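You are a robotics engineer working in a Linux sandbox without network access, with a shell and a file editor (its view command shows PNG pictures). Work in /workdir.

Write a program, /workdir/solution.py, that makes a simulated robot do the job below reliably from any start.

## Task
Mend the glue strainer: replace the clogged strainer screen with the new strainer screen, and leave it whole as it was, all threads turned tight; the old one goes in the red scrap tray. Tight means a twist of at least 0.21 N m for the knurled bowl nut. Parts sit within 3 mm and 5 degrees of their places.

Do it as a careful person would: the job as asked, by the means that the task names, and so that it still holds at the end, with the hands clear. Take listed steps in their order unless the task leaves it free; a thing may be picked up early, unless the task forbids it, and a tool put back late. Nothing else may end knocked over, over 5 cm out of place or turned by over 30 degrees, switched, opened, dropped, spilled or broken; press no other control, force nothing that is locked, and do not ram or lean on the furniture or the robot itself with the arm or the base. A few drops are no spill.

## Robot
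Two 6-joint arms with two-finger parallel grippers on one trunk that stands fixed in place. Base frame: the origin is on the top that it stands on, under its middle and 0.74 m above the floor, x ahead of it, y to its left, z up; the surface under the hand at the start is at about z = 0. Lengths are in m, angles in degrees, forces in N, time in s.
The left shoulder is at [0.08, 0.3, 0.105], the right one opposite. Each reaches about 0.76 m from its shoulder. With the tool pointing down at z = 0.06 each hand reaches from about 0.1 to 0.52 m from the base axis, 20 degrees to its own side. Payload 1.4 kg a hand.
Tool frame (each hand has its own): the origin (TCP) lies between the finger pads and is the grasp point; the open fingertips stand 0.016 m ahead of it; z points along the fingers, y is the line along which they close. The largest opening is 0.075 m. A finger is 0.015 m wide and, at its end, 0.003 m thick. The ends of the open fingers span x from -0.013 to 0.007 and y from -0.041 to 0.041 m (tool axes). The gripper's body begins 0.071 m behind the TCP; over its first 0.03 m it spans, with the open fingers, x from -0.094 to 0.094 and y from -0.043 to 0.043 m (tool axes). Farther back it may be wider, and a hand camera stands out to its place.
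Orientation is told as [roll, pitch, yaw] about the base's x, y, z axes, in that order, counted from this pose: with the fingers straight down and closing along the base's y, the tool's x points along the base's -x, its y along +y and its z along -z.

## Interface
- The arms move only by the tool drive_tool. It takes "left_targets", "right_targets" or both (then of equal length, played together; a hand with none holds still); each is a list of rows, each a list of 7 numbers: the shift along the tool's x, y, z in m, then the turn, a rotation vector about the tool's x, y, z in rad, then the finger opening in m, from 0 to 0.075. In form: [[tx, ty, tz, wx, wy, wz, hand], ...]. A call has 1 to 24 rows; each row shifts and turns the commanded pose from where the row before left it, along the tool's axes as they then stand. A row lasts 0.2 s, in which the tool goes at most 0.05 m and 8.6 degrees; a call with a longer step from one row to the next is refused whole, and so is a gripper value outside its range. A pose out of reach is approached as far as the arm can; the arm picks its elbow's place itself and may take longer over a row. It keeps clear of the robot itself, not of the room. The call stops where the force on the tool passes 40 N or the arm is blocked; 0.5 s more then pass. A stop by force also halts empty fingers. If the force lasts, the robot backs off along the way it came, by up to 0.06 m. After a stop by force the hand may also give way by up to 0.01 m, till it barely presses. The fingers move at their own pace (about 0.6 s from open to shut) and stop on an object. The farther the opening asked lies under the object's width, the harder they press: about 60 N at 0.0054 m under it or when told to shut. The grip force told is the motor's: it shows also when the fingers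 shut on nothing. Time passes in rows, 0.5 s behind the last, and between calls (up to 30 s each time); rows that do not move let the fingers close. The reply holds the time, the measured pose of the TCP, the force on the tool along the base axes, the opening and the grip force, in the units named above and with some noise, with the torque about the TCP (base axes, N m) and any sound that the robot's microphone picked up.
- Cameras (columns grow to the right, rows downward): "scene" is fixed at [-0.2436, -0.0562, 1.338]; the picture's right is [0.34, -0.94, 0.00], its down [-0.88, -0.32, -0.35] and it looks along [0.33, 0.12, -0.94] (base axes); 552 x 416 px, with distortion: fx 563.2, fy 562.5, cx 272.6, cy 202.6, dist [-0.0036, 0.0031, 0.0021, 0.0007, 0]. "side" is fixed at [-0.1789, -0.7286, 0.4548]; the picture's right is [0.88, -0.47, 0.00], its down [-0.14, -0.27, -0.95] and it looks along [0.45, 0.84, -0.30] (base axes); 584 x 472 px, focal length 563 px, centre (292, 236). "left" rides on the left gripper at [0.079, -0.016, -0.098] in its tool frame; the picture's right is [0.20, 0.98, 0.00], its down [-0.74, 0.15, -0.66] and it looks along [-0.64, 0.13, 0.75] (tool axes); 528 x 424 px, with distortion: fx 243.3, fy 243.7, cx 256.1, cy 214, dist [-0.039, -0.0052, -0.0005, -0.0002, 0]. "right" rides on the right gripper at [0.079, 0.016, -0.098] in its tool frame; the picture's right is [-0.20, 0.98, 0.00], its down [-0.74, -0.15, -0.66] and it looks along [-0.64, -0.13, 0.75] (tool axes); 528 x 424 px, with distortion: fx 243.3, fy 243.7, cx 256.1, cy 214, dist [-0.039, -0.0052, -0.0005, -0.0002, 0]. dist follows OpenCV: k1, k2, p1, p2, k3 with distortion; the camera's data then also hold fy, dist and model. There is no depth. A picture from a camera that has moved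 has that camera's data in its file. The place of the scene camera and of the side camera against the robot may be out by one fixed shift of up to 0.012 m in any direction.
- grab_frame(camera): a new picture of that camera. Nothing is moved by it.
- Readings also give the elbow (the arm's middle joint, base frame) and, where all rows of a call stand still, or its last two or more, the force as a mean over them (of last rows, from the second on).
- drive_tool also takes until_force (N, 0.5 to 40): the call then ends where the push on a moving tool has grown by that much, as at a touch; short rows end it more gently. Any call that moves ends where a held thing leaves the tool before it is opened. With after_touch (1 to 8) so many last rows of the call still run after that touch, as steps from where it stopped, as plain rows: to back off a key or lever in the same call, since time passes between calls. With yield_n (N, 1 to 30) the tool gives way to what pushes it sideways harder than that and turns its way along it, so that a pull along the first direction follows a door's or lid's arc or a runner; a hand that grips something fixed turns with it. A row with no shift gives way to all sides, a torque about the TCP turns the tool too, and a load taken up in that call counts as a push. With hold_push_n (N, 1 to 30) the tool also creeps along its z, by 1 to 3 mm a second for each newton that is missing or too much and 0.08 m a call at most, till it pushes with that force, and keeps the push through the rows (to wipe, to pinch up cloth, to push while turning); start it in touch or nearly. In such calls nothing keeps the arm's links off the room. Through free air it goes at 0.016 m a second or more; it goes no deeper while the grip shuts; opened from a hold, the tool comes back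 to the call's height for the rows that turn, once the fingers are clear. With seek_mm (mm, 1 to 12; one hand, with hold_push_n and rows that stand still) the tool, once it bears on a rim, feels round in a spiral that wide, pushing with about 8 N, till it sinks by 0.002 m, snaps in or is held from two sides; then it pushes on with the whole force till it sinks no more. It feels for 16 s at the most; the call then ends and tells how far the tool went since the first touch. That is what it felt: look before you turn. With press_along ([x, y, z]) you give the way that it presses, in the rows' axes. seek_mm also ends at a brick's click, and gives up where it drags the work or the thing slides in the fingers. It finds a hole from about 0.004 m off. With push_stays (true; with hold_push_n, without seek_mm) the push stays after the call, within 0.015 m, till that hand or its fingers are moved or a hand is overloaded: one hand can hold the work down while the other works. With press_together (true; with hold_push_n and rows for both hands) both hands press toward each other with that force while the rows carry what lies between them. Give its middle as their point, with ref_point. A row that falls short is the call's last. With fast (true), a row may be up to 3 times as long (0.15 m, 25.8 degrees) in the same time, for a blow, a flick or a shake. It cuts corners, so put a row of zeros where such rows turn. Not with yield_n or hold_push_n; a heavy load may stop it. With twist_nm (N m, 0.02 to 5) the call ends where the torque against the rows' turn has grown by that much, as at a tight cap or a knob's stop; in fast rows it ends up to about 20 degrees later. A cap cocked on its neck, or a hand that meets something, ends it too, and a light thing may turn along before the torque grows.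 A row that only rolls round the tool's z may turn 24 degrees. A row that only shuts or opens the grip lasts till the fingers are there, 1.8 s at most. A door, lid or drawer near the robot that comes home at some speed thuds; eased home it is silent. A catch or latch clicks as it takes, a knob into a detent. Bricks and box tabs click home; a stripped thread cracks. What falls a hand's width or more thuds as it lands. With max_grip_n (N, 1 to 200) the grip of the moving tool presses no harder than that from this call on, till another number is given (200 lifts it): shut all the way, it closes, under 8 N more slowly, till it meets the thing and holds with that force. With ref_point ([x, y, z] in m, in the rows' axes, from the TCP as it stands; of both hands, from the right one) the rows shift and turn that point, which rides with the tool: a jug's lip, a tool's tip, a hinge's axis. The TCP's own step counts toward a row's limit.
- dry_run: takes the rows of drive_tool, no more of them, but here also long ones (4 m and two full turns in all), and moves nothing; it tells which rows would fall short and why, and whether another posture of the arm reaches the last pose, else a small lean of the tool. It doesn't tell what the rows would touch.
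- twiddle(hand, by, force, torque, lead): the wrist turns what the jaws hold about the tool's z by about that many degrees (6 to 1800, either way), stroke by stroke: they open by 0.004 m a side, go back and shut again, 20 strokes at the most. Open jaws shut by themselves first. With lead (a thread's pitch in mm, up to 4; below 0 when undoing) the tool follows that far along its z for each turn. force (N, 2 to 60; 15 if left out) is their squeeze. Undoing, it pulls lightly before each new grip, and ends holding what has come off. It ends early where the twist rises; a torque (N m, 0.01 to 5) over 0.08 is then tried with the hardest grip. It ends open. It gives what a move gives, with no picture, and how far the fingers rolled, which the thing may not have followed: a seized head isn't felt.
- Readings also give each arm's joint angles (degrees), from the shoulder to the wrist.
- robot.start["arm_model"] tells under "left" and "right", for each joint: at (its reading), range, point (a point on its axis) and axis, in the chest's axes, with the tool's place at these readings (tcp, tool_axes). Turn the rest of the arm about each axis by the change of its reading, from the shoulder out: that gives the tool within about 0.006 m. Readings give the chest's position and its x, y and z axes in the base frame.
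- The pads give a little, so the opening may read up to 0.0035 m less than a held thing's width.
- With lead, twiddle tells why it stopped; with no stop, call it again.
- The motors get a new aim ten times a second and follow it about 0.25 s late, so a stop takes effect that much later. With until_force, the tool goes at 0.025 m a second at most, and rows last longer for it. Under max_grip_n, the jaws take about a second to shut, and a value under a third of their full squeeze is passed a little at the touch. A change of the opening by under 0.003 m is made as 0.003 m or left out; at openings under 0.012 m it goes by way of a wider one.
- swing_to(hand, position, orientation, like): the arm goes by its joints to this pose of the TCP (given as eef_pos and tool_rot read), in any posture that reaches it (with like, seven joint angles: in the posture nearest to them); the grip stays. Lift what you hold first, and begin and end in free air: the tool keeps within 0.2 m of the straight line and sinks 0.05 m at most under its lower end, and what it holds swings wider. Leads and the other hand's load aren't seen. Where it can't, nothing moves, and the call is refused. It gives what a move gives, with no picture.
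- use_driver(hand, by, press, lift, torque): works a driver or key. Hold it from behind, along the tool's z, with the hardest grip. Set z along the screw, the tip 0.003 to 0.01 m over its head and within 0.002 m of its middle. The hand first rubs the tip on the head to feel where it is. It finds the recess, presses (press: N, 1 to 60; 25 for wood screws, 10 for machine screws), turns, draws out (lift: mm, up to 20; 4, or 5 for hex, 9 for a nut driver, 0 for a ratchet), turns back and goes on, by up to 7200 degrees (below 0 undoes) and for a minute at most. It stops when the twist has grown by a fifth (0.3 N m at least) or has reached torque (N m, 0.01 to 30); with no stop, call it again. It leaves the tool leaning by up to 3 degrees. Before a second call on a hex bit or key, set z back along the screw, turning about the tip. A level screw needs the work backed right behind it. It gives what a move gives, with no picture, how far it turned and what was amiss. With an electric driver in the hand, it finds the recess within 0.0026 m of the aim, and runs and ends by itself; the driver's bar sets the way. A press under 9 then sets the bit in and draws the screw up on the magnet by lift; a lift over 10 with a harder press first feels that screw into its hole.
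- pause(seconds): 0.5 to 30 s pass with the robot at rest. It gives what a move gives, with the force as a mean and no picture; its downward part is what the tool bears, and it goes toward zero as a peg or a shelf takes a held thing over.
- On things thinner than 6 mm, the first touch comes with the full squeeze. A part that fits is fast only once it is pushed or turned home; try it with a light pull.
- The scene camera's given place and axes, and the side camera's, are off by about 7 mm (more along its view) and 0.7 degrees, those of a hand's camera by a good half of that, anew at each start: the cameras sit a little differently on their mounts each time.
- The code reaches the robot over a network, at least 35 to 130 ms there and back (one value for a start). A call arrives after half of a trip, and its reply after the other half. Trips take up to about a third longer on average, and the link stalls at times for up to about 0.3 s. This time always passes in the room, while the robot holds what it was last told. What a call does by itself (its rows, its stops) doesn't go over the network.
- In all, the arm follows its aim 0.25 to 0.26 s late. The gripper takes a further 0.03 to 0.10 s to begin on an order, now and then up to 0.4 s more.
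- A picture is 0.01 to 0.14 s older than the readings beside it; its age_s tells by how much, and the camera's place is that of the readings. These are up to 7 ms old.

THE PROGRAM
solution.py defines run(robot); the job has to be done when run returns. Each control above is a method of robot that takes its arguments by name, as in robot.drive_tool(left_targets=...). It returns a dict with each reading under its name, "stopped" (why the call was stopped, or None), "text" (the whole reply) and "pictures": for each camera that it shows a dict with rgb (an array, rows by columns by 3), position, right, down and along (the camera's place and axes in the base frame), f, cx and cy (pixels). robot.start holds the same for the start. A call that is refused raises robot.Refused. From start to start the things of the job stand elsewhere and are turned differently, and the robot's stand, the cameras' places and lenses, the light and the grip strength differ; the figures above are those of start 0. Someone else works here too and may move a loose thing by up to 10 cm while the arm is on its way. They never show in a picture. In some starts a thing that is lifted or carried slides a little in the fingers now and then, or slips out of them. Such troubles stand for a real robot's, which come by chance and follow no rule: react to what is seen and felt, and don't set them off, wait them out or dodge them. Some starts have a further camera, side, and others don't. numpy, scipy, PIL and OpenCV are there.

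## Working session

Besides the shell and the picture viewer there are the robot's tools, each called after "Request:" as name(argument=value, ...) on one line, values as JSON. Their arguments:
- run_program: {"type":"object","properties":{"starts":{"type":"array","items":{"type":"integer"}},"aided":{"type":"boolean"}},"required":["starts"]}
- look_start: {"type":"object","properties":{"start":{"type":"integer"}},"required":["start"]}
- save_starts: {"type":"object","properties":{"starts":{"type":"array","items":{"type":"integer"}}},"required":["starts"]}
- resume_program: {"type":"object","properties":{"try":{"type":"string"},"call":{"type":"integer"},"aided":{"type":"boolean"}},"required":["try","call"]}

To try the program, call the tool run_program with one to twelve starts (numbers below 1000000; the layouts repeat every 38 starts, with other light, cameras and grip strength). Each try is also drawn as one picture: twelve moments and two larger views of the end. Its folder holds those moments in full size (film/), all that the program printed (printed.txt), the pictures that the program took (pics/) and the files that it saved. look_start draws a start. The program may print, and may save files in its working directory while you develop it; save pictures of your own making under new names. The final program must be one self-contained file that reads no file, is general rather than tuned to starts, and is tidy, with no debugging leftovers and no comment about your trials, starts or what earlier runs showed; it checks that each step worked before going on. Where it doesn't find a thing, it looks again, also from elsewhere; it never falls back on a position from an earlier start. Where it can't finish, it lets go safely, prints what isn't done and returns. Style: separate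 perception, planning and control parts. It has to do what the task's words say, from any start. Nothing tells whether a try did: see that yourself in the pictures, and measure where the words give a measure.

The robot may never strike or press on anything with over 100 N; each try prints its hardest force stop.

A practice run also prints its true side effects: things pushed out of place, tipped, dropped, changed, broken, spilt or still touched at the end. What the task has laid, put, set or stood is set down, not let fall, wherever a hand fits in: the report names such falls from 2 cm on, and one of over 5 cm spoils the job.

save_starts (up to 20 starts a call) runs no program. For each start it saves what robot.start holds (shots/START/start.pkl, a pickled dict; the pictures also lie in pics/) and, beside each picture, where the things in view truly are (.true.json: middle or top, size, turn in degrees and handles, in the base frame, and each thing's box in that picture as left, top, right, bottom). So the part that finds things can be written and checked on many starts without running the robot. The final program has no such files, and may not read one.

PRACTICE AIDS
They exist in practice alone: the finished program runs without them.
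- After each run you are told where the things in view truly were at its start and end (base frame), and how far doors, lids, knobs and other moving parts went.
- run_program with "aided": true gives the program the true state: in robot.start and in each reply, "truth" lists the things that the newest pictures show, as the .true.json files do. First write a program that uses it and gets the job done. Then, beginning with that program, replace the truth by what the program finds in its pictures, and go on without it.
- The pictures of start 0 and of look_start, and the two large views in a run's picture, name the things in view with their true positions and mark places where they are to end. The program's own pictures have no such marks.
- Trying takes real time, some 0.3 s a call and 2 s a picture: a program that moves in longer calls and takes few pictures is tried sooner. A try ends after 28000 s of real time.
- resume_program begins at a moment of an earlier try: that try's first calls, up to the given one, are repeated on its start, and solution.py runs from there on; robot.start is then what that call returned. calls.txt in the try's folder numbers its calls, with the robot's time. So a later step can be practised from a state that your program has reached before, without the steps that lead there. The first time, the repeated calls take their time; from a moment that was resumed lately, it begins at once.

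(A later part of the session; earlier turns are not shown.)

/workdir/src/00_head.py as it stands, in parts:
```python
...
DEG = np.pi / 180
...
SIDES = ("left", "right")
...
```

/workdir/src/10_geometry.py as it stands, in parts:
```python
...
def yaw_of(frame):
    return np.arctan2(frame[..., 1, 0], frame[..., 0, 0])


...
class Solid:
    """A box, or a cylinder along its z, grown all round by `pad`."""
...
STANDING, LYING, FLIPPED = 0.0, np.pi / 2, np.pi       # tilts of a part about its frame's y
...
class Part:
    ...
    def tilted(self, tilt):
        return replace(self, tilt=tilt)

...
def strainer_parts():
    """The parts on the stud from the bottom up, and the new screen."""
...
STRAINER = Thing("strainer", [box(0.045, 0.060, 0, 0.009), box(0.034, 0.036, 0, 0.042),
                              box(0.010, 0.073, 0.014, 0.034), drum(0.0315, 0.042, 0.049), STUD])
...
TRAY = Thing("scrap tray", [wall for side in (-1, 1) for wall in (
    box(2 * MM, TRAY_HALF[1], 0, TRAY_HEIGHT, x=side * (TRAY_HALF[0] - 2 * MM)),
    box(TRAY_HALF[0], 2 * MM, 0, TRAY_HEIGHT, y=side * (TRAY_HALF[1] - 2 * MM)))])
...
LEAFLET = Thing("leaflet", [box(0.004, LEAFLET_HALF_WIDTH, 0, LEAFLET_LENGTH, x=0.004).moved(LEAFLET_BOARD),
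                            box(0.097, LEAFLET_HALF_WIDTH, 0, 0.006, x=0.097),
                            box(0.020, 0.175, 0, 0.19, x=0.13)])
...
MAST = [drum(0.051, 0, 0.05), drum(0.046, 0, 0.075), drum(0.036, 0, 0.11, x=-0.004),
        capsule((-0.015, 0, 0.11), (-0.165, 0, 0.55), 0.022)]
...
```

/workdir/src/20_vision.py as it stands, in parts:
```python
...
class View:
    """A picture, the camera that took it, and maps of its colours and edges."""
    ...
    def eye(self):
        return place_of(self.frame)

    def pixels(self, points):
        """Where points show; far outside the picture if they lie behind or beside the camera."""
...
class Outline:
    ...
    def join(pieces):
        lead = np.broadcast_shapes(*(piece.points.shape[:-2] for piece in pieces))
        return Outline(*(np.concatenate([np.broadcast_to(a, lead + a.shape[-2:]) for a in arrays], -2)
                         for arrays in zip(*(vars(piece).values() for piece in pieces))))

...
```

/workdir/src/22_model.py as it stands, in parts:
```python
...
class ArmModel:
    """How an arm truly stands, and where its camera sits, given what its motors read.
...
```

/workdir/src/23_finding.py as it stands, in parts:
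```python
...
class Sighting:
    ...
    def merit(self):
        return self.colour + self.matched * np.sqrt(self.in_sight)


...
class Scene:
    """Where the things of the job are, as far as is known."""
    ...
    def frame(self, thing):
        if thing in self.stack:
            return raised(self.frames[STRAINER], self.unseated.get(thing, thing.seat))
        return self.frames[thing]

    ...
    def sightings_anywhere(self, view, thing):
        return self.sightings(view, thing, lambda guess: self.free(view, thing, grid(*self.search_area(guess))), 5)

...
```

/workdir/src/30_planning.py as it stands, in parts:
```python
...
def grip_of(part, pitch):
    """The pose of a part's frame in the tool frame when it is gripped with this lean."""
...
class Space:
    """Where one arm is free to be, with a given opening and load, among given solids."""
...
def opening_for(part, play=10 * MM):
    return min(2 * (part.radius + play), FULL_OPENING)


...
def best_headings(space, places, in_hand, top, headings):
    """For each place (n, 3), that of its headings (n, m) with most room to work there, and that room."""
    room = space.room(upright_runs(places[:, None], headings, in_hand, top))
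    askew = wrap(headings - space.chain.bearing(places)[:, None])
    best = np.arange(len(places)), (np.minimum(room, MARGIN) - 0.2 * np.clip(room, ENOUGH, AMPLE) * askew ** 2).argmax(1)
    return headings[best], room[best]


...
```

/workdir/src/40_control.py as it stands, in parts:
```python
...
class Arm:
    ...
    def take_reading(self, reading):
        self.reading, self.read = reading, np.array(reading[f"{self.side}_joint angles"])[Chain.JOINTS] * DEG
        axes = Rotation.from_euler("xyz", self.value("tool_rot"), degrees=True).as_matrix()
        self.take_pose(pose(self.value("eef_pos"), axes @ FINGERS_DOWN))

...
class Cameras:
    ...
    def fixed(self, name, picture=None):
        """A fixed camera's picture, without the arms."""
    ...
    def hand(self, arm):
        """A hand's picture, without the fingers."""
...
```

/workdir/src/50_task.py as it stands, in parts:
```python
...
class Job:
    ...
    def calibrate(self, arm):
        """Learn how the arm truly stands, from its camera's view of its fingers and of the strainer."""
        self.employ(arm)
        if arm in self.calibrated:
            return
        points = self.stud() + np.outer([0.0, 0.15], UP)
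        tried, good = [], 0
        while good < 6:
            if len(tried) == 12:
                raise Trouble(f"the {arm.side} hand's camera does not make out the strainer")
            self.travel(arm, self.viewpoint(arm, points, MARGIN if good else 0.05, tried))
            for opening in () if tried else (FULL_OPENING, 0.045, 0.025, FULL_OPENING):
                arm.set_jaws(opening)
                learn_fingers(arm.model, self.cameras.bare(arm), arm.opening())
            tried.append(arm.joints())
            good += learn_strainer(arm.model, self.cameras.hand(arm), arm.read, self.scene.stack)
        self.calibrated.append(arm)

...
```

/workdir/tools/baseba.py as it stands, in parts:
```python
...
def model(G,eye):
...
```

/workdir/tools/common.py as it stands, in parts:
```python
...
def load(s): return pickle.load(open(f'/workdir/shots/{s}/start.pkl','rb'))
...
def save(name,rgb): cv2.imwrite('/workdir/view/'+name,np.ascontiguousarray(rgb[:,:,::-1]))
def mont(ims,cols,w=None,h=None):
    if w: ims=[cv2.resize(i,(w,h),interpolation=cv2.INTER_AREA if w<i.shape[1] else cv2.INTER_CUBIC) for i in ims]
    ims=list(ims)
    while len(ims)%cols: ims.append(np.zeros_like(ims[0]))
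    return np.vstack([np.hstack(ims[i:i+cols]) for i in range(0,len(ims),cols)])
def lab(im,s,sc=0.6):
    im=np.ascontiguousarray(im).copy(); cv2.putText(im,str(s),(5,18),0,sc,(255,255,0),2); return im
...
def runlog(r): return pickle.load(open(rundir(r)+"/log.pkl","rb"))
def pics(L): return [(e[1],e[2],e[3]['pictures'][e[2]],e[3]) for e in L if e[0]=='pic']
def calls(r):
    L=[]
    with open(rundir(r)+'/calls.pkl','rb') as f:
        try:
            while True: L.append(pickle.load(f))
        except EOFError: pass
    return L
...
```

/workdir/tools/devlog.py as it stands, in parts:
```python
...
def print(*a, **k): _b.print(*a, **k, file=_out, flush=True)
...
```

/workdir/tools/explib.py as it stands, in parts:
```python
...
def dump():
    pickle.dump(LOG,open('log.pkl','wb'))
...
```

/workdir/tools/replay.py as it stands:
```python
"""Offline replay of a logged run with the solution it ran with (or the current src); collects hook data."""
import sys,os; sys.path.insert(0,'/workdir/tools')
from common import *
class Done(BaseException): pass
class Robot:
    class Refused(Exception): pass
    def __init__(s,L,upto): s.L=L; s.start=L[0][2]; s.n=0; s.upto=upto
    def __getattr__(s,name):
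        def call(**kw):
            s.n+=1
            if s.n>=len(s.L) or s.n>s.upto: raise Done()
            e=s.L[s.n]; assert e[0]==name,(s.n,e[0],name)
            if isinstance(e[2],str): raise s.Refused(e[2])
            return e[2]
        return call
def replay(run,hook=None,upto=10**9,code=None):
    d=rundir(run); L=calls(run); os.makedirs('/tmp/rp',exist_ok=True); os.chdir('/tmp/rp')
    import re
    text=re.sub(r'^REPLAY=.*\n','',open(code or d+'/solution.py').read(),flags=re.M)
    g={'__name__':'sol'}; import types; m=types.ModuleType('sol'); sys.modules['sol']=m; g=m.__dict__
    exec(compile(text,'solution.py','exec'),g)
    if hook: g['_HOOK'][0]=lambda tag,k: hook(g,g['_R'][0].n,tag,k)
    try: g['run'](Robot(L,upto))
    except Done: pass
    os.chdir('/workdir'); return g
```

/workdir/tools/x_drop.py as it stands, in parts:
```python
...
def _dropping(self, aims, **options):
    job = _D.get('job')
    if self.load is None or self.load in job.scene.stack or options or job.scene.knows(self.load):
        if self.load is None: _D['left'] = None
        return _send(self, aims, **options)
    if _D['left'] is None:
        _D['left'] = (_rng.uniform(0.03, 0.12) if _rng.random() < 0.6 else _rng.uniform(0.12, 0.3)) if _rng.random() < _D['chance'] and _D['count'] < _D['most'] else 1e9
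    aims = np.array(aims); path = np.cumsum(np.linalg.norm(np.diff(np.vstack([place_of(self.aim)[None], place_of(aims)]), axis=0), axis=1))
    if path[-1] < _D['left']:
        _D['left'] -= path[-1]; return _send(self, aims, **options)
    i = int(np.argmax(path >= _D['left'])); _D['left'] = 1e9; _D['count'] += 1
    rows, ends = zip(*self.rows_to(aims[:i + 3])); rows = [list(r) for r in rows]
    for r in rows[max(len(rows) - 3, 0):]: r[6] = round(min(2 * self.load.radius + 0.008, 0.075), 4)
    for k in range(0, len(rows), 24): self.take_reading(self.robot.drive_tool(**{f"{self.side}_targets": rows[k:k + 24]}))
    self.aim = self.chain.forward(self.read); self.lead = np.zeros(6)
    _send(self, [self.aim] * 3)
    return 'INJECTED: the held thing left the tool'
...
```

```bash
cd /workdir && for d in $(ls -d runs/019_* | sort -V); do echo "== $d"; grep -E "^REST|DROP|KEPT|TROUBLE" $d/out.txt | grep -v INJECTED | sed -E 's/^ *[0-9]+ +[0-9.]+ +[0-9]+ //; s/  +/ /g' | cut -c1-210 | awk '/^DROP/{split($0,a,"|"); printf "%s|%s|%s", a[1],a[2],a[4]; next} {print " => " $0}' | sed -E 's/REST [a-z ]+//; s/\. / /g; s/\.\]/]/g'; done
```

```text
== runs/019_start2
DROP nut tool [220.3 32.1 144.8] | None | None => None from stud None
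DROP collar tool [199.7 58.1 174.5] | None | None => None from stud None
DROP bowl tool [186.4 82.2 230.9] | [ 86 -833 -712] y106 t90 | [ 109 -910 -712] y-74 t90 => [ 109 -910 -712] y-74 t90 from stud [ -60.2 -1058.9 -712 ]
DROP retainer tool [217.3 61.1 180.6] | None | None => None from stud None
DROP clogged screen tool [166.2 151.3 206.4] | None | None => None from stud None
DROP new screen tool [ 8.7 87.8 114.6] | None | None => None from stud None
== runs/019_start3
DROP nut tool [175.1 42.1 192.8] | [ 89 -80 13] y-159 t180 | [ 89 -80 13] y-159 t180 => [ 89 -80 13] y-159 t180 from stud [ -30.5 -179.5 13 ]
DROP collar tool [207.2 54.1 164.5] | [215 -3 5] y7 t0 | [215 -3 5] y7 t0 => [215 -3 5] y7 t0 from stud [ 95.5 -102.5 5 ]
DROP bowl tool [214.6 43.6 212.2] | [ 273 -223 28] y-158 t90 | [ 273 -223 28] y-158 t90 => [ 273 -223 28] y-158 t90 from stud [ 153.5 -322.5 28 ]
DROP retainer tool [253.5 104.7 102.9] | [242 81 6] y-67 t0 | [242 81 6] y-67 t0 => [242 81 6] y-67 t0 from stud [122.5 -18.5 6 ]
DROP clogged screen tool [118.8 104.3 207.2] | [120 100 73] y-114 t0 | [120 100 73] y-114 t0 => [120 100 73] y-114 t0 from stud [ 0.5 0.5 73 ]
 => TROUBLE what the new screen has been moved
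== runs/019_start4
DROP nut tool [212.5 48.4 160.2] | [282 -65 9] y131 t180 | [282 -65 9] y131 t180 => [282 -65 9] y131 t180 from stud [ 112.5 -215.4 9 ]
DROP collar tool [266.1 275.2 65.4] | [276 273 5] y-104 t0 | [276 273 5] y-104 t0 => [276 273 5] y-104 t0 from stud [106.5 122.6 5 ]
DROP bowl tool [264.1 280.1 199.9] | [318 7 28] y-20 t90 | [318 7 28] y-20 t90 => [318 7 28] y-20 t90 from stud [ 148.5 -143.4 28 ]
DROP retainer tool [268.1 288.4 161.3] | [257 242 6] y-140 t180 | [257 242 6] y-140 t180 => [257 242 6] y-140 t180 from stud [87.5 91.6 6 ]
DROP clogged screen tool [259 317.8 163.1] | [314 347 31] y-35 t0 | [314 347 31] y-35 t0 => [314 347 31] y-35 t0 from stud [144.5 196.6 31 ]
DROP new screen tool [189 -6.4 61.9] | [182 21 18] y-107 t90 | [182 21 18] y-107 t90 => [182 21 18] y-107 t90 from stud [ 12.5 -129.4 18 ]
== runs/019_start5
 => TROUBLE what the left arm was held up: stopped in row 2 (left hand): the held thing left the tool; the commanded pose is now the measured one
DROP nut tool [167.5 102.8 175.7] | [170 100 149] y-76 t0 | [170 100 149] y-76 t0 => [170 100 149] y-76 t0 from stud [ 0.6 -0.8 149 ]
== runs/019_start6
DROP nut tool [ 211.5 -114.5 168 ] | [ 425 -236 9] y-124 t180 | [ 425 -236 9] y-124 t180 => [ 425 -236 9] y-124 t180 from stud [ 255.9 -186.1 9 ]
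DROP collar tool [ 260.8 -182.7 106.8] | [ 264 -153 5] y-121 t0 | [ 264 -153 5] y-121 t0 => [ 264 -153 5] y-121 t0 from stud [ 94.9 -103.1 5 ]
DROP bowl tool [166.2 -55.8 213.2] | [172 -45 105] y-89 t19 | [172 -45 105] y-89 t19 => [172 -45 105] y-89 t19 from stud [ 2.9 4.9 105 ]
== runs/019_start12
DROP nut tool [264.6 86.2 147.9] | [339 -29 16] y-17 t90 | [339 -29 16] y-17 t90 => [339 -29 16] y-17 t90 from stud [169.5 -78.4 16 ]
DROP collar tool [278.5 117.2 122.2] | [190 151 5] y-167 t180 | [190 151 5] y-167 t180 => [190 151 5] y-167 t180 from stud [ 20.5 101.6 5 ]
DROP bowl tool [169.1 54.4 183.3] | [170 49 83] y-82 t0 | [170 49 83] y-82 t0 => [170 49 83] y-82 t0 from stud [ 0.5 -0.4 83 ]
DROP retainer tool [254.5 82.2 153.6] | None | None => None from stud None
DROP clogged screen tool [168.2 52.6 190.7] | None | None => None from stud None
DROP new screen tool [105.5 171.1 140.2] | None | None => None from stud None
== runs/019_start14
DROP nut tool [211.7 85.4 218.9] | [286 37 9] y95 t180 | [286 37 9] y95 t180 => [286 37 9] y95 t180 from stud [116.7 -62.5 9 ]
DROP collar tool [248 240.2 50.8] | [243 238 5] y-16 t0 | [243 238 5] y-16 t0 => [243 238 5] y-16 t0 from stud [ 73.7 138.5 5 ]
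DROP bowl tool [227.6 157.8 236.4] | [246 280 27] y-179 t90 | [246 280 27] y-179 t90 => [246 280 27] y-179 t90 from stud [ 76.7 180.5 27 ]
DROP retainer tool [220.3 174.3 178.2] | None | None => None from stud None
DROP clogged screen tool [168.7 102.2 182.5] | None | None => None from stud None
DROP new screen tool [186.2 -58.1 58.8] | None | None => None from stud None
== runs/019_start24
DROP nut tool [292.4 195 111.2] | [350 112 10] y38 t9 | [350 112 10] y38 t9 => [350 112 10] y38 t9 from stud [179.8 12 10 ]
DROP collar tool [293.2 197 105.3] | [342 166 5] y33 t0 | [342 166 5] y33 t0 => [342 166 5] y33 t0 from stud [171.8 66 5 ]
DROP bowl tool [233.7 187 196.7] | [261 217 28] y-27 t90 | [261 217 28] y-27 t90 => [261 217 28] y-27 t90 from stud [ 90.8 117 28 ]
DROP retainer tool [168.5 101.6 172.5] | [170 100 110] y-90 t0 | [170 100 110] y-90 t0 => [170 100 110] y-90 t0 from stud [ -0.2 -0 110 ]
DROP clogged screen tool [232.1 191 199.1] | [257 -21 17] y-123 t90 | [257 -21 17] y-123 t90 => [257 -21 17] y-123 t90 from stud [ 86.8 -121 17 ]
DROP new screen tool [116.4 -9.2 134 ] | [169 -1 18] y42 t90 | [169 -1 18] y42 t90 => [169 -1 18] y42 t90 from stud [ -1.2 -101 18 ]
== runs/019_start25
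DROP nut tool [259.9 275.5 145 ] | [307 113 9] y167 t180 | [307 113 9] y167 t180 => [307 113 9] y167 t180 from stud [137.8 -36.8 9 ]
DROP collar tool [249.6 351.6 107.6] | None | None => None from stud None
DROP bowl tool [246.7 301.5 184.1] | None | None => [283 202 28] y-2 t90 from stud [113.8 52.2 28 ]
DROP retainer tool [243 267.3 150.1] | [242 230 6] y-42 t0 | [242 230 6] y-42 t0 => [242 230 6] y-42 t0 from stud [72.8 80.2 6 ]
DROP clogged screen tool [246.7 226.5 203.6] | None | None => [315 171 64] y-96 t120 from stud [145.8 21.2 64 ]
DROP new screen tool [239.5 216.3 165.3] | None | None => [192 227 21] y16 t97 from stud [22.8 77.2 21 ]
== runs/019_start26
DROP nut tool [247.7 152 134.2] | [300 -21 16] y44 t90 | [300 -21 16] y44 t90 => [300 -21 16] y44 t90 from stud [130.4 -70.7 16 ]
DROP collar tool [215.4 131.2 152.8] | [274 81 13] y-37 t90 | [274 81 13] y-37 t90 => [274 81 13] y-37 t90 from stud [104.4 31.3 13 ]
DROP bowl tool [167.8 52.5 186 ] | [167 46 106] y-104 t17 | [167 46 106] y-104 t17 => [167 46 106] y-104 t17 from stud [ -2.6 -3.7 106 ]
== runs/019_start28
DROP nut tool [252.1 108.8 166.3] | [ 308 -153 9] y-82 t180 | [ 308 -153 9] y-82 t180 => [ 308 -153 9] y-82 t180 from stud [ 138.7 -202.9 9 ]
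DROP collar tool [294.9 42.3 108.8] | [262 34 5] y-88 t0 | [262 34 5] y-88 t0 => [262 34 5] y-88 t0 from stud [ 92.7 -15.9 5 ]
DROP bowl tool [167.6 53.9 207 ] | [171 53 89] y-93 t6 | [171 53 89] y-93 t6 => [171 53 89] y-93 t6 from stud [ 1.7 3.1 89 ]
== runs/019_start30
DROP nut tool [277.9 23.6 31.6] | [266 -25 9] y-66 t180 | [266 -25 9] y-66 t180 => [266 -25 9] y-66 t180 from stud [ 96.5 -175.6 9 ]
DROP collar tool [257.5 283.6 133.9] | [257 240 5] y-23 t0 | [257 240 5] y-23 t0 => [257 240 5] y-23 t0 from stud [87.5 89.4 5 ]
DROP bowl tool [232.8 220.5 253 ] | None | None => None from stud None
DROP retainer tool [216.3 224.5 169.1] | None | None => None from stud None
DROP clogged screen tool [165.5 152.3 184.2] | None | None => None from stud None
DROP new screen tool [162.5 40.3 128.4] | None | None => None from stud None
```

View /workdir/runs/019_start12/film.png

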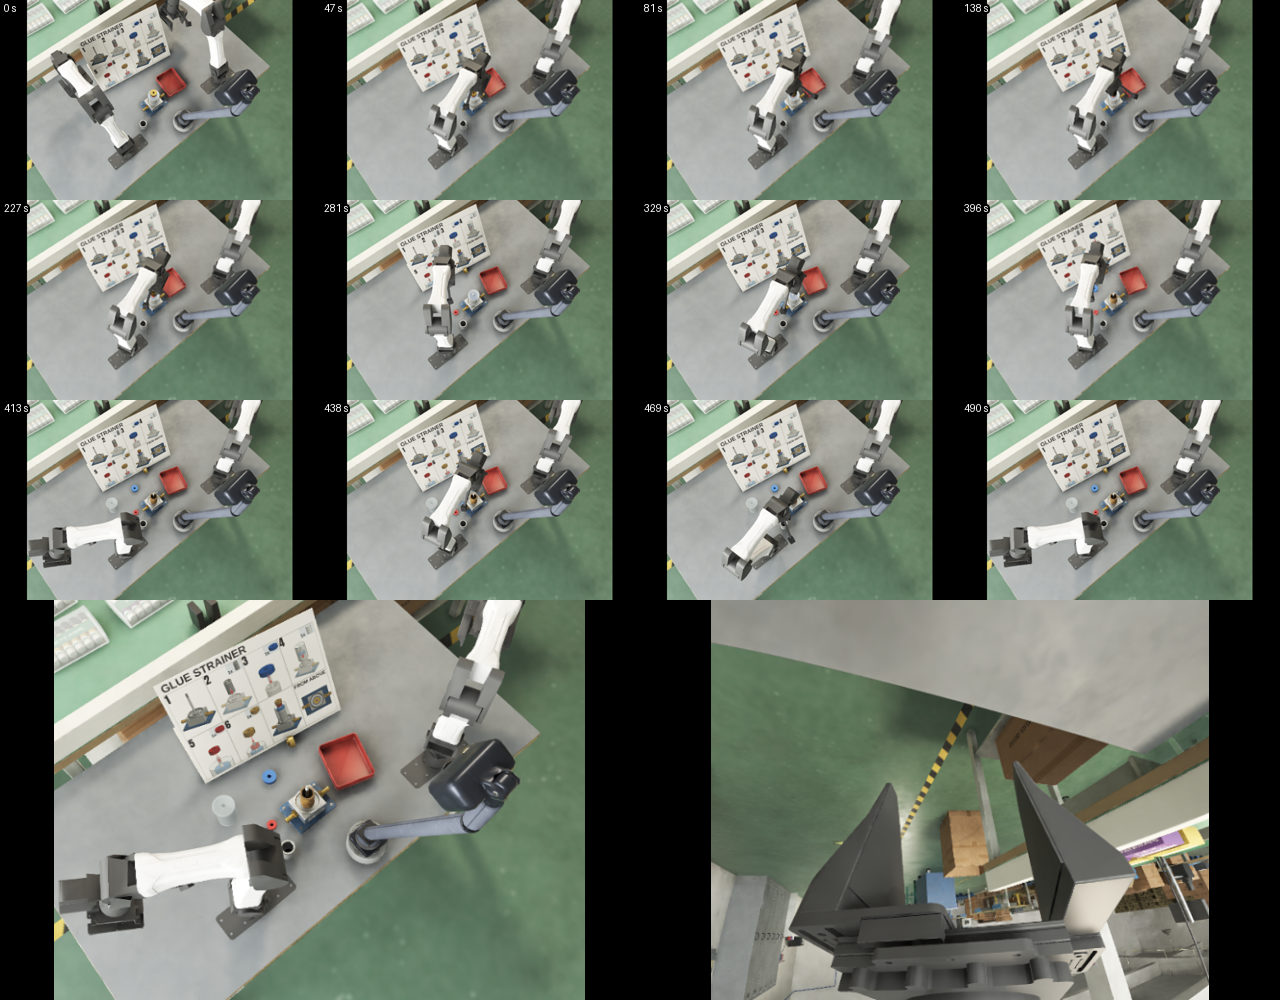

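```bash
cd /workdir && cat > /tmp/c3.py <<'E'
"""Collect the census pictures with their true camera frames."""
import sys,re; sys.path.insert(0,'/workdir/tools')
from replay import *
out=[]
for d in sorted(glob.glob('/workdir/runs/'+sys.argv[1]+'_*')):
    run=d.split('/')[-1]; box={}
    def hook(g,n,tag,k):
        if tag=='grip': raise Done()
    g=replay(run,hook); job=g['_D']['job']; L=calls(run); lines=open(d+'/out.txt').read().splitlines()
    rest={}
    for l in lines:
        m=re.match(r'REST ([a-z ]+) \[(.*?)\] y(-?\d+) t(\d+)',l)
        if m: rest[m[1]]=(np.array(m[2].split(),float)/1e3,float(m[3]),float(m[4]))
    order=['nut','collar','bowl','retainer','clogged screen']; parts={p.name:p for p in job.scene.stack+[job.scene.new_screen]}; cnt={}
    for l in lines:
        m=re.match(r'LOOK (\d+) (.*)',l)
        if not m: continue
        n,name=int(m[1]),m[2]; cam=L[n][1]['camera']; k=cnt[name]=cnt.get(name,0)+1
        last=next(L[i][2] for i in range(n,0,-1) if L[i][0]=='drive_tool')
        for a in job.arms: a.take_reading(last)
        class Stub:
            def grab_frame(s,camera): return L[n][2]
        job.cameras.robot=Stub(); stack=[parts[x] for x in order[::-1][:4-order.index(name)]] if name in order else []
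        if cam in('left','right'):
            arm=[a for a in job.arms if a.side==cam][0]; v=job.cameras.hand(arm)
            if k<=2: g['learn_strainer'](arm.model,v,arm.read,stack)
        else: v=job.cameras.fixed(cam)
        out.append(dict(run=run,n=n,name=name,cam=cam,stud=k<=2,true=rest.get(name),pic=L[n][2]['pictures'][cam],frame=v.frame,open=np.packbits(v.open),doubt=v.height_doubt,
            robot=[(s.frame,s.half,s.round,s.pad) for s in v.robot],stack=[p.name for p in stack],frames={t.name:f for t,f in job.scene.frames.items()}))
    print(run,len(out),flush=True)
pickle.dump(out,open('/tmp/census_'+sys.argv[1]+'.pkl','wb'))
E
cat > tools/cen.py <<'E'
import sys; sys.path.insert(0,'/workdir/tools')
from common import *
import types
m=types.ModuleType('sol'); sys.modules['sol']=m; g=m.__dict__
for f in sorted(glob.glob('/workdir/src/*.py')): exec(compile(open(f).read(),f,'exec'),g)
g['LOG']=lambda *a,**k: None
globals().update({k:v for k,v in g.items() if not k.startswith('__')})
np.set_printoptions(precision=1,suppress=True,linewidth=200)
def build(e):
    v=View(e['pic']); v.frame=e['frame']; v.open=np.unpackbits(e['open'])[:v.open.size].reshape(v.open.shape); v.height_doubt=e['doubt']; v.robot=[Solid(*s) for s in e['robot']]
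    sc=Scene(); parts={p.name:p for p in sc.stack+[sc.new_screen]}; things={t.name:t for t in (STRAINER,TRAY,LEAFLET,sc.new_screen)}
    sc.stack=[parts[n] for n in e['stack']]; sc.frames={things[n]:f for n,f in e['frames'].items()}; part=parts[e['name']]; sc.frames.pop(part,None); sc.fallen.add(part)
    return v,sc,part
E
OMP_NUM_THREADS=1 python /tmp/c3.py 019 2>&1 | tail -3
cat > /tmp/v1.py <<'E'
import sys; sys.path.insert(0,'/workdir/tools')
from cen import *
D=pickle.load(open('/tmp/census_019.pkl','rb')); ims=[]
for e in D:
    if e['name'] in sys.argv[1:] and e['true'] and not e['stud'] and e['cam'] in SIDES:
        v,sc,p=build(e); u=v.pixels(e['true'][0][None])[0]; r=int(1.25*np.hypot(p.radius,p.height/2)*243/np.linalg.norm(e['true'][0]-v.eye()))+4
        im=cv2.getRectSubPix(np.ascontiguousarray(e['pic']['rgb']),(2*r,2*r),(float(u[0]),float(u[1]))); ims.append(lab(cv2.resize(im,(200,200),interpolation=cv2.INTER_CUBIC),f"{e['run'][9:]}:{e['n']} t{e['true'][2]:.0f}",.5))
save('m.png',mont(ims,7))
E
python /tmp/v1.py nut bowl
```

```text
019_start4 274
019_start5 280
019_start6 296
```

View /workdir/view/m.png

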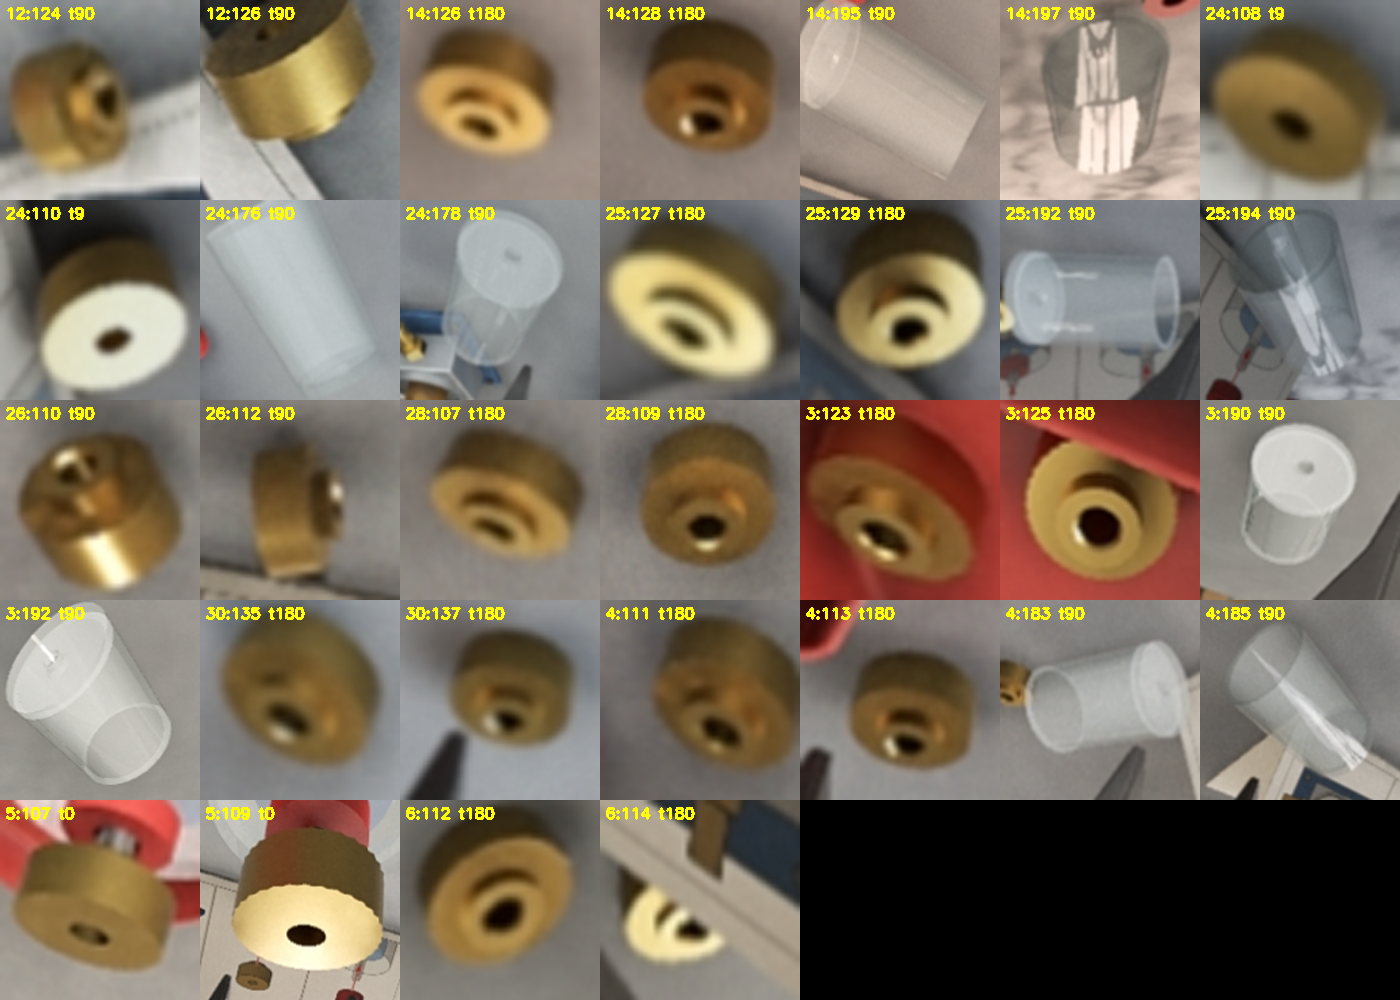

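```bash
cd /workdir && cat > /tmp/t5.py <<'E'
import sys,time; sys.path.insert(0,'/workdir/tools')
from cen import *
D=pickle.load(open('/tmp/census_019.pkl','rb'))
for e in D:
    if e['name'] in sys.argv[2:] and e['true'] and not e['stud'] and (e['cam'] in SIDES)==(sys.argv[1]=='hand') and e['cam']!='side' and -0.1<e['true'][0][2]<0.069:
        v,sc,p=build(e); t=time.time(); S=sc.sightings_anywhere(v,p); c=e['true'][0]
        print(f"{e['run'][9:]:>2}:{e['n']} {e['name'][:7]:7} y{e['true'][1]:4.0f} t{e['true'][2]:3.0f} d{np.linalg.norm(c-v.eye()):.2f}",*[f"| t{s.thing.tilt/DEG:4.0f} y{yaw_of(s.frame)/DEG:4.0f} off{np.linalg.norm(s.frame[:2,3]-c[:2])*1e3:4.0f} {s.colour:.2f}+{s.matched:.2f}={s.merit():.2f}" for s in S[:3] if s.frame is not None],f'{time.time()-t:.0f}s',flush=True)
E
export OMP_NUM_THREADS=1; (python /tmp/t5.py hand nut collar retainer > /tmp/o1.txt 2>&1 &  python /tmp/t5.py hand bowl "clogged screen" "new screen" > /tmp/o2.txt 2>&1; wait); cat /tmp/o1.txt /tmp/o2.txt
```

```text
12:124 nut     y -17 t 90 d0.37 | t -90 y  75 off   7 1.06+0.90=1.96 | t  90 y  74 off  12 0.71+0.81=1.52 | t   0 y   0 off  12 0.69+0.69=1.37 7s
12:126 nut     y -17 t 90 d0.18 | t  90 y  72 off   9 0.59+0.85=1.45 | t -90 y  65 off   4 0.56+0.55=1.11 | t 180 y   0 off   3 0.54+0.43=0.97 7s
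12:156 collar  y-167 t180 d0.30 | t   0 y   0 off   2 1.00+0.94=1.94 | t  90 y 106 off   5 1.00+0.83=1.83 4s
12:158 collar  y-167 t180 d0.27 | t   0 y   0 off   3 1.00+0.95=1.95 | t  90 y   4 off   3 0.96+0.70=1.66 3s
14:126 nut     y  95 t180 d0.38 | t 180 y  -0 off   3 1.04+0.98=2.02 | t   0 y   0 off   3 0.69+0.90=1.59 | t -90 y 136 off   9 0.65+0.66=1.31 7s
14:128 nut     y  95 t180 d0.26 | t 180 y   0 off   2 1.06+0.94=2.00 | t   0 y   1 off   3 0.71+0.89=1.60 | t -90 y  34 off   2 0.74+0.61=1.35 7s
14:161 collar  y -16 t  0 d0.25 | t   0 y   0 off   1 1.00+0.87=1.87 | t  90 y 153 off   3 0.95+0.47=1.41 3s
14:163 collar  y -16 t  0 d0.31 | t   0 y   0 off   4 0.34+1.00=1.34 | t  90 y  65 off   4 0.44+0.68=1.13 3s
24:108 nut     y  38 t  9 d0.35 | t   0 y   0 off   3 1.10+0.86=1.96 | t 180 y  -0 off   1 0.75+0.70=1.45 | t  90 y 110 off   2 0.74+0.64=1.38 6s
24:110 nut     y  38 t  9 d0.23 | t   0 y   0 off   3 0.58+0.78=1.36 | t  90 y  76 off   2 0.49+0.64=1.12 | t -90 y  77 off   5 0.35+0.71=1.06 7s
24:142 collar  y  33 t  0 d0.39 | t   0 y   0 off   3 1.00+0.93=1.93 | t  90 y 123 off   7 1.00+0.81=1.81 4s
24:144 collar  y  33 t  0 d0.25 | t   0 y  -0 off   6 1.00+0.97=1.97 | t  90 y  52 off   6 1.00+0.73=1.73 4s
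25:127 nut     y 167 t180 d0.35 | t 180 y   0 off   0 0.89+0.94=1.84 | t   0 y  -0 off   3 0.54+0.87=1.41 | t  90 y  -1 off  13 0.61+0.55=1.16 7s
25:129 nut     y 167 t180 d0.22 | t 180 y  -0 off   2 0.91+0.88=1.79 | t   0 y  -0 off   2 0.56+0.85=1.41 | t  90 y  66 off   7 0.62+0.59=1.21 7s
25:225 retaine y -42 t  0 d0.24 | t   0 y   0 off   1 1.00+0.91=1.91 | t  90 y  -3 off  10 0.93+0.30=1.23 3s
25:227 retaine y -42 t  0 d0.29 | t   0 y  -0 off   2 0.27+0.84=1.10 | t  90 y  96 off  10 0.29+0.46=0.75 3s
26:110 nut     y  44 t 90 d0.31 | t -90 y 133 off   2 0.68+0.87=1.55 | t  90 y 134 off   5 0.65+0.83=1.48 | t   0 y   0 off   8 0.66+0.59=1.25 8s
26:112 nut     y  44 t 90 d0.26 | t -90 y 136 off   5 0.67+0.78=1.45 | t  90 y 135 off   5 0.65+0.75=1.39 | t 180 y  -0 off  21 0.44+0.46=0.90 7s
26:143 collar  y -37 t 90 d0.35 | t  90 y  52 off   2 1.00+0.83=1.83 | t   0 y   0 off  16 0.50+0.36=0.86 4s
26:145 collar  y -37 t 90 d0.22 | t  90 y  52 off   1 0.88+0.93=1.81 | t   0 y   0 off   3 0.82+0.76=1.58 4s
28:107 nut     y -82 t180 d0.35 | t 180 y   0 off   2 1.07+0.98=2.05 | t   0 y   1 off   2 0.75+0.87=1.61 | t -90 y 154 off  11 0.65+0.56=1.21 8s
28:109 nut     y -82 t180 d0.23 | t 180 y   0 off   2 1.06+0.94=1.99 | t   0 y   2 off   2 0.82+0.89=1.71 | t  90 y  77 off   3 0.68+0.65=1.33 7s
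28:139 collar  y -88 t  0 d0.31 | t   0 y  -0 off   1 1.00+0.96=1.96 | t  90 y  99 off   5 1.00+0.84=1.84 3s
28:141 collar  y -88 t  0 d0.23 | t   0 y   0 off   3 1.00+0.98=1.98 | t  90 y  51 off   2 0.99+0.79=1.78 3s
 3:123 nut     y-159 t180 d0.33 | t 180 y  -0 off   3 1.06+0.97=1.92 | t   0 y  -0 off   0 0.71+0.89=1.54 | t  90 y  59 off   3 0.74+0.64=1.35 7s
 3:125 nut     y-159 t180 d0.20 | t 180 y   0 off   1 0.88+0.98=1.60 | t   0 y   0 off   1 0.88+0.84=1.49 | t  90 y 165 off   3 0.88+0.36=1.12 7s
 3:156 collar  y   7 t  0 d0.32 | t   0 y  -0 off   3 1.00+0.99=1.99 | t  90 y  92 off   1 1.00+0.83=1.83 3s
 3:158 collar  y   7 t  0 d0.27 | t   0 y   0 off   1 0.90+0.96=1.68 | t  90 y  26 off   8 0.73+0.81=1.32 3s
 3:224 retaine y -67 t  0 d0.33 | t   0 y   0 off   3 1.00+0.99=1.99 | t  90 y 100 off   1 1.00+0.70=1.70 3s
 3:226 retaine y -67 t  0 d0.23 | t   0 y  -0 off   1 1.00+0.98=1.98 | t  90 y  53 off   7 1.00+0.54=1.54 3s
30:135 nut     y -66 t180 d0.32 | t 180 y  -0 off   2 1.02+0.87=1.89 | t   0 y   5 off   2 0.72+0.84=1.56 | t  90 y  84 off   1 0.71+0.75=1.46 7s
30:137 nut     y -66 t180 d0.27 | t 180 y  -0 off   5 1.05+0.90=1.93 | t   0 y   8 off   4 0.70+0.87=1.55 | t -90 y  19 off   4 0.62+0.56=1.16 7s
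30:167 collar  y -23 t  0 d0.29 | t   0 y   0 off   1 1.00+0.89=1.89 | t  90 y 153 off   6 1.00+0.76=1.76 3s
30:169 collar  y -23 t  0 d0.31 | t   0 y  -0 off   7 0.28+1.00=1.28 | t  90 y 104 off   3 0.37+0.64=1.01 3s
 4:111 nut     y 131 t180 d0.32 | t 180 y  -0 off   7 1.09+0.97=2.06 | t   0 y   0 off   7 0.74+0.90=1.64 | t  90 y  90 off   6 0.74+0.80=1.54 7s
 4:113 nut     y 131 t180 d0.26 | t 180 y  -0 off   9 1.07+0.94=2.01 | t   0 y   6 off   6 0.71+0.89=1.60 | t -90 y  18 off   7 0.70+0.56=1.26 7s
 4:149 collar  y-104 t  0 d0.24 | t   0 y   0 off   8 1.00+0.87=1.87 | t  90 y 134 off   5 0.83+0.39=1.22 3s
 4:151 collar  y-104 t  0 d0.27 | t   0 y  -0 off  11 0.40+1.00=1.40 | t  90 y 115 off   9 0.53+0.58=1.11 3s
 4:216 retaine y-140 t180 d0.24 | t   0 y  -0 off   5 1.00+0.95=1.95 | t  90 y 107 off  18 0.86+0.33=1.19 3s
 4:218 retaine y-140 t180 d0.26 | t   0 y   0 off   8 0.37+1.00=1.37 | t  90 y  72 off   6 0.41+0.68=1.09 3s
 6:112 nut     y-124 t180 d0.33 | t 180 y   0 off   2 1.08+0.95=2.03 | t   0 y  -3 off   4 0.85+0.88=1.73 | t  90 y  26 off  13 0.77+0.65=1.42 7s
 6:114 nut     y-124 t180 d0.31 | t 180 y   0 off   4 0.48+0.86=1.14 | t   0 y   0 off   4 0.16+0.79=0.74 | t  90 y  94 off  14 0.41+0.36=0.71 7s
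 6:145 collar  y-121 t  0 d0.31 | t   0 y  -0 off   1 1.00+0.97=1.97 | t  90 y  47 off   8 1.00+0.78=1.78 3s
 6:147 collar  y-121 t  0 d0.27 | t   0 y   0 off   1 1.00+0.93=1.93 | t  90 y  98 off   5 1.00+0.85=1.85 3s
14:195 bowl    y-179 t 90 d0.23 | t -90 y  91 off   2 0.80+0.80=1.60 | t  90 y  90 off   4 0.83+0.53=1.36 | t 180 y  -0 off 256 0.75+0.32=0.88 7s
14:197 bowl    y-179 t 90 d0.29 | t -90 y  91 off   1 0.87+0.73=1.60 | t  90 y  91 off   1 0.87+0.67=1.54 | t 180 y   0 off 503 0.61+0.68=1.00 7s
24:176 bowl    y -27 t 90 d0.25 | t 180 y  -0 off 473 0.76+0.38=1.14 | t   0 y  -0 off 471 0.74+0.38=1.12 | t -90 y  20 off 489 0.68+0.23=0.91 7s
24:178 bowl    y -27 t 90 d0.25 | t 180 y   0 off 739 0.73+0.32=1.04 | t   0 y  -0 off 715 0.71+0.28=0.99 | t -90 y  75 off 162 0.67+0.24=0.91 8s
24:255 clogged y-123 t 90 d0.31 | t  90 y 148 off   2 0.84+0.83=1.68 | t   0 y   0 off 159 0.32+0.16=0.48 3s
24:257 clogged y-123 t 90 d0.25 | t  90 y 148 off   5 0.81+0.72=1.52 | t   0 y   0 off  58 0.32+0.13=0.45 4s
24:287 new scr y  42 t 90 d0.33 | t  90 y 124 off   3 0.68+0.65=1.19 | t   0 y  -0 off 157 0.67+0.22=0.82 3s
24:289 new scr y  42 t 90 d0.21 | t  90 y  65 off 235 0.38+0.36=0.74 | t   0 y   0 off  75 0.34+0.32=0.66 4s
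25:192 bowl    y  -2 t 90 d0.31 | t -90 y  88 off   1 0.74+0.66=1.37 | t  90 y  89 off   2 0.68+0.43=1.10 | t   0 y   0 off 237 0.56+0.28=0.78 7s
25:194 bowl    y  -2 t 90 d0.21 | t -90 y  88 off   2 0.89+0.62=1.50 | t  90 y  88 off   7 0.90+0.56=1.46 | t 180 y  -0 off 258 0.85+0.43=1.14 8s
25:258 clogged y -96 t120 d0.25 | t   0 y   0 off  25 0.66+0.31=0.95 | t  90 y 168 off  53 0.28+0.25=0.49 3s
25:260 clogged y -96 t120 d0.19 | t   0 y  -0 off  45 0.49+0.25=0.72 | t  90 y  59 off  33 0.43+0.27=0.65 3s
25:293 new scr y  16 t 97 d0.27 | t   0 y  -0 off 130 0.42+0.42=0.78 | t  90 y 106 off   7 0.02+0.77=0.56 4s
25:295 new scr y  16 t 97 d0.28 | t  90 y  88 off  41 0.61+0.26=0.86 | t   0 y  -0 off 106 0.66+0.17=0.80 3s
 3:190 bowl    y-158 t 90 d0.35 | t  90 y 112 off   4 0.74+0.85=1.60 | t -90 y 112 off   4 0.74+0.76=1.50 | t 180 y  -0 off  14 0.70+0.31=1.00 8s
 3:192 bowl    y-158 t 90 d0.22 | t  90 y 112 off   5 0.69+0.85=1.55 | t -90 y 112 off   9 0.79+0.70=1.49 | t 180 y   0 off 342 0.83+0.43=1.19 7s
 4:183 bowl    y -20 t 90 d0.36 | t  90 y  72 off   5 0.87+0.83=1.67 | t -90 y  75 off   6 0.93+0.75=1.64 | t   0 y  -0 off 479 0.60+0.51=1.11 8s
 4:185 bowl    y -20 t 90 d0.24 | t  90 y  73 off   8 0.82+0.75=1.57 | t -90 y  72 off   8 0.82+0.60=1.42 | t   0 y   0 off 389 0.57+0.44=1.01 8s
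 4:250 clogged y -35 t  0 d0.28 | t   0 y  -0 off   7 0.89+0.92=1.82 | t  90 y  13 off  15 0.62+0.37=0.99 4s
 4:252 clogged y -35 t  0 d0.18 | t   0 y  -0 off   8 1.06+0.87=1.88 | t  90 y  -0 off  22 0.45+0.43=0.84 4s
 4:286 new scr y-107 t 90 d0.31 | t  90 y  73 off  15 0.34+0.48=0.72 | t   0 y   0 off 255 0.41+0.23=0.65 4s
 4:288 new scr y-107 t 90 d0.34 | t  90 y  43 off  24 0.64+0.47=1.04 | t   0 y   0 off 531 0.53+0.51=0.93 4s
```

```bash
cd /workdir && sed -i 's/int(1.25\*np/int(1.6*np/; s/(200,200)/(280,280)/; s/mont(ims,7)/mont(ims,5)/' /tmp/v1.py && python /tmp/v1.py "new screen" "clogged screen"
```

```text
(no output)
```

View /workdir/view/m.png

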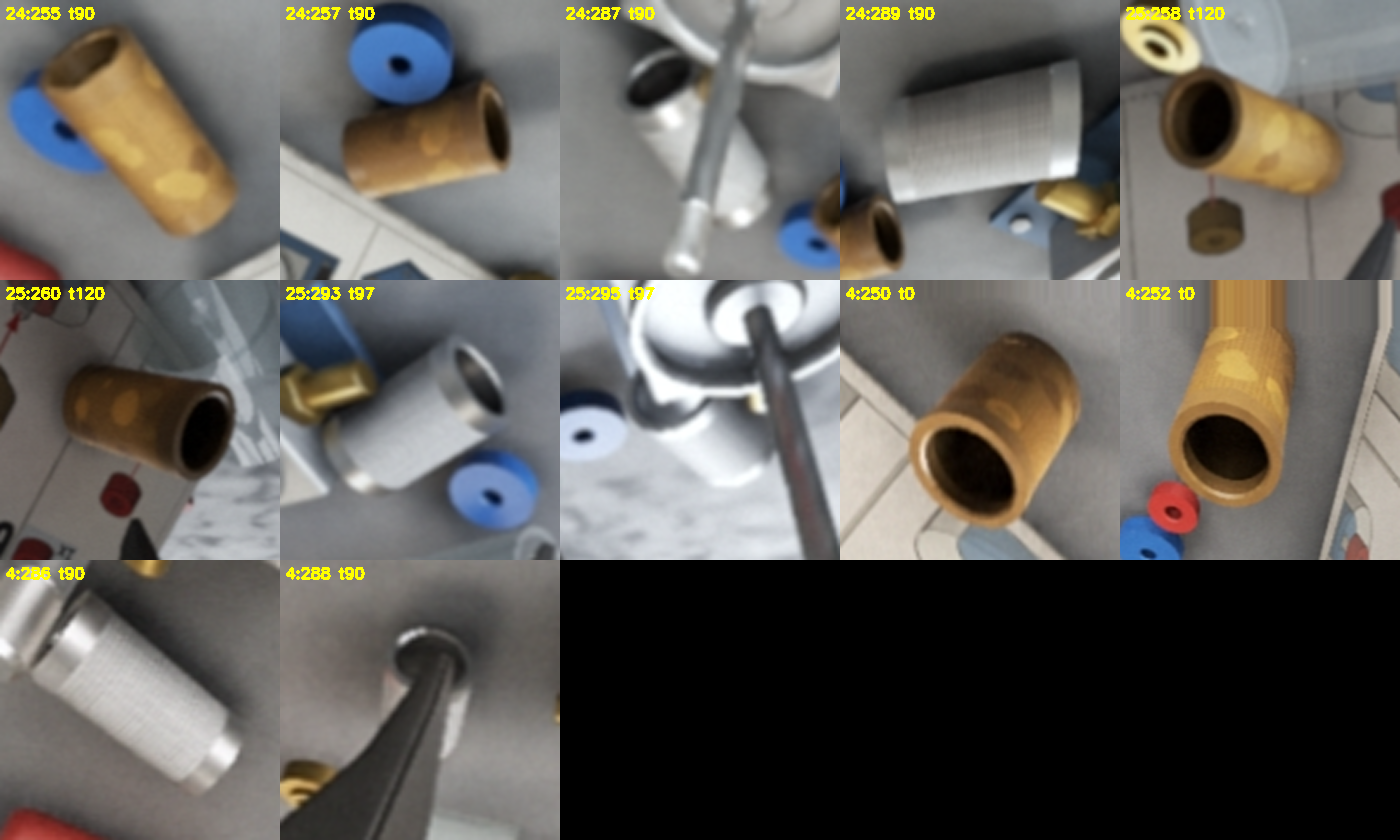

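```bash
cd /workdir && cat > /tmp/p1.py <<'E'
import sys,time; sys.path.insert(0,'/workdir/tools')
from cen import *
st=load(0); model=ArmModel(st,'left'); stack,new=strainer_parts()
P=np.arange(-60,61,5)
for part in [stack[4],stack[3],stack[2],new]:
  for tilt in (STANDING,LYING):
    p=part.tilted(tilt); sp=Space(model,MAST,opening_for(p))
    for dist in (0.2,0.28,0.38):
      place=np.array([0.08+dist,0.3,0]); row=[]
      for hs in ([-90*DEG,90*DEG],[0.0,180*DEG]):
        row.append(''.join('#' if r>0.006 else '+' if r>0.003 else '-' if r>-0.003 else '.' for r in [best_headings(sp,place[None],grip_of(p,a*DEG),0.09,np.array([hs]))[1][0] for a in P]))
      print(f'{part.name:10} {tilt/DEG:3.0f} {dist:.2f} across {row[0][:12]}|{row[0][12]}|{row[0][13:]}  along {row[1][:12]}|{row[1][12]}|{row[1][13:]}')
print((model.chain.low/DEG),(model.chain.high/DEG))
E
python /tmp/p1.py
```

```text
nut          0 0.20 across .....#######|#|#######+....  along .........###|#|#####---....
nut          0 0.28 across .....#######|#|########....  along ..........+#|#|##########..
nut          0 0.38 across ......######|#|#####+......  along ............|.|##########..
nut         90 0.20 across ....-#######|#|#######.....  along ..........##|#|#####+---...
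nut         90 0.28 across ....-#######|#|########....  along ...........#|#|##########..
nut         90 0.38 across ......+#####|#|#####.......  along ............|.|##########..
collar       0 0.20 across .....#######|#|#######+....  along .........###|#|#####---....
collar       0 0.28 across .....#######|#|########+...  along ..........+#|#|##########..
collar       0 0.38 across .....+######|#|######......  along ............|.|##########..
collar      90 0.20 across .....#######|#|########....  along .........+##|#|######++-...
collar      90 0.28 across .....#######|#|########+...  along ...........#|#|##########..
collar      90 0.38 across ......+#####|#|######......  along ............|.|##########..
bowl         0 0.20 across .........+##|#|##+.........  along ............|#|#####+-.....
bowl         0 0.28 across ........+###|#|###.........  along ............|+|############
bowl         0 0.38 across ............|.|............  along ............|.|.###########
bowl        90 0.20 across .....#######|#|#######.....  along ..........+#|#|###########.
bowl        90 0.28 across .....#######|#|########....  along ............|#|###########.
bowl        90 0.38 across ...........+|+|##++........  along ............|.|.##########.
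new screen   0 0.20 across ......######|#|####+.......  along ...........#|#|#####--.....
new screen   0 0.28 across .....+######|#|#####+......  along ............|#|############
new screen   0 0.38 across ............|.|............  along ............|.|.###########
new screen  90 0.20 across ....+#######|#|########....  along ..........##|#|#########-..
new screen  90 0.28 across ....+#######|#|########+...  along ...........#|#|##########..
new screen  90 0.38 across ........####|#|#####+......  along ............|.|##########..
[-148.  -88.    2.  -88.    2. -118.] [173. 118. 175.  88. 178. 118.]
```

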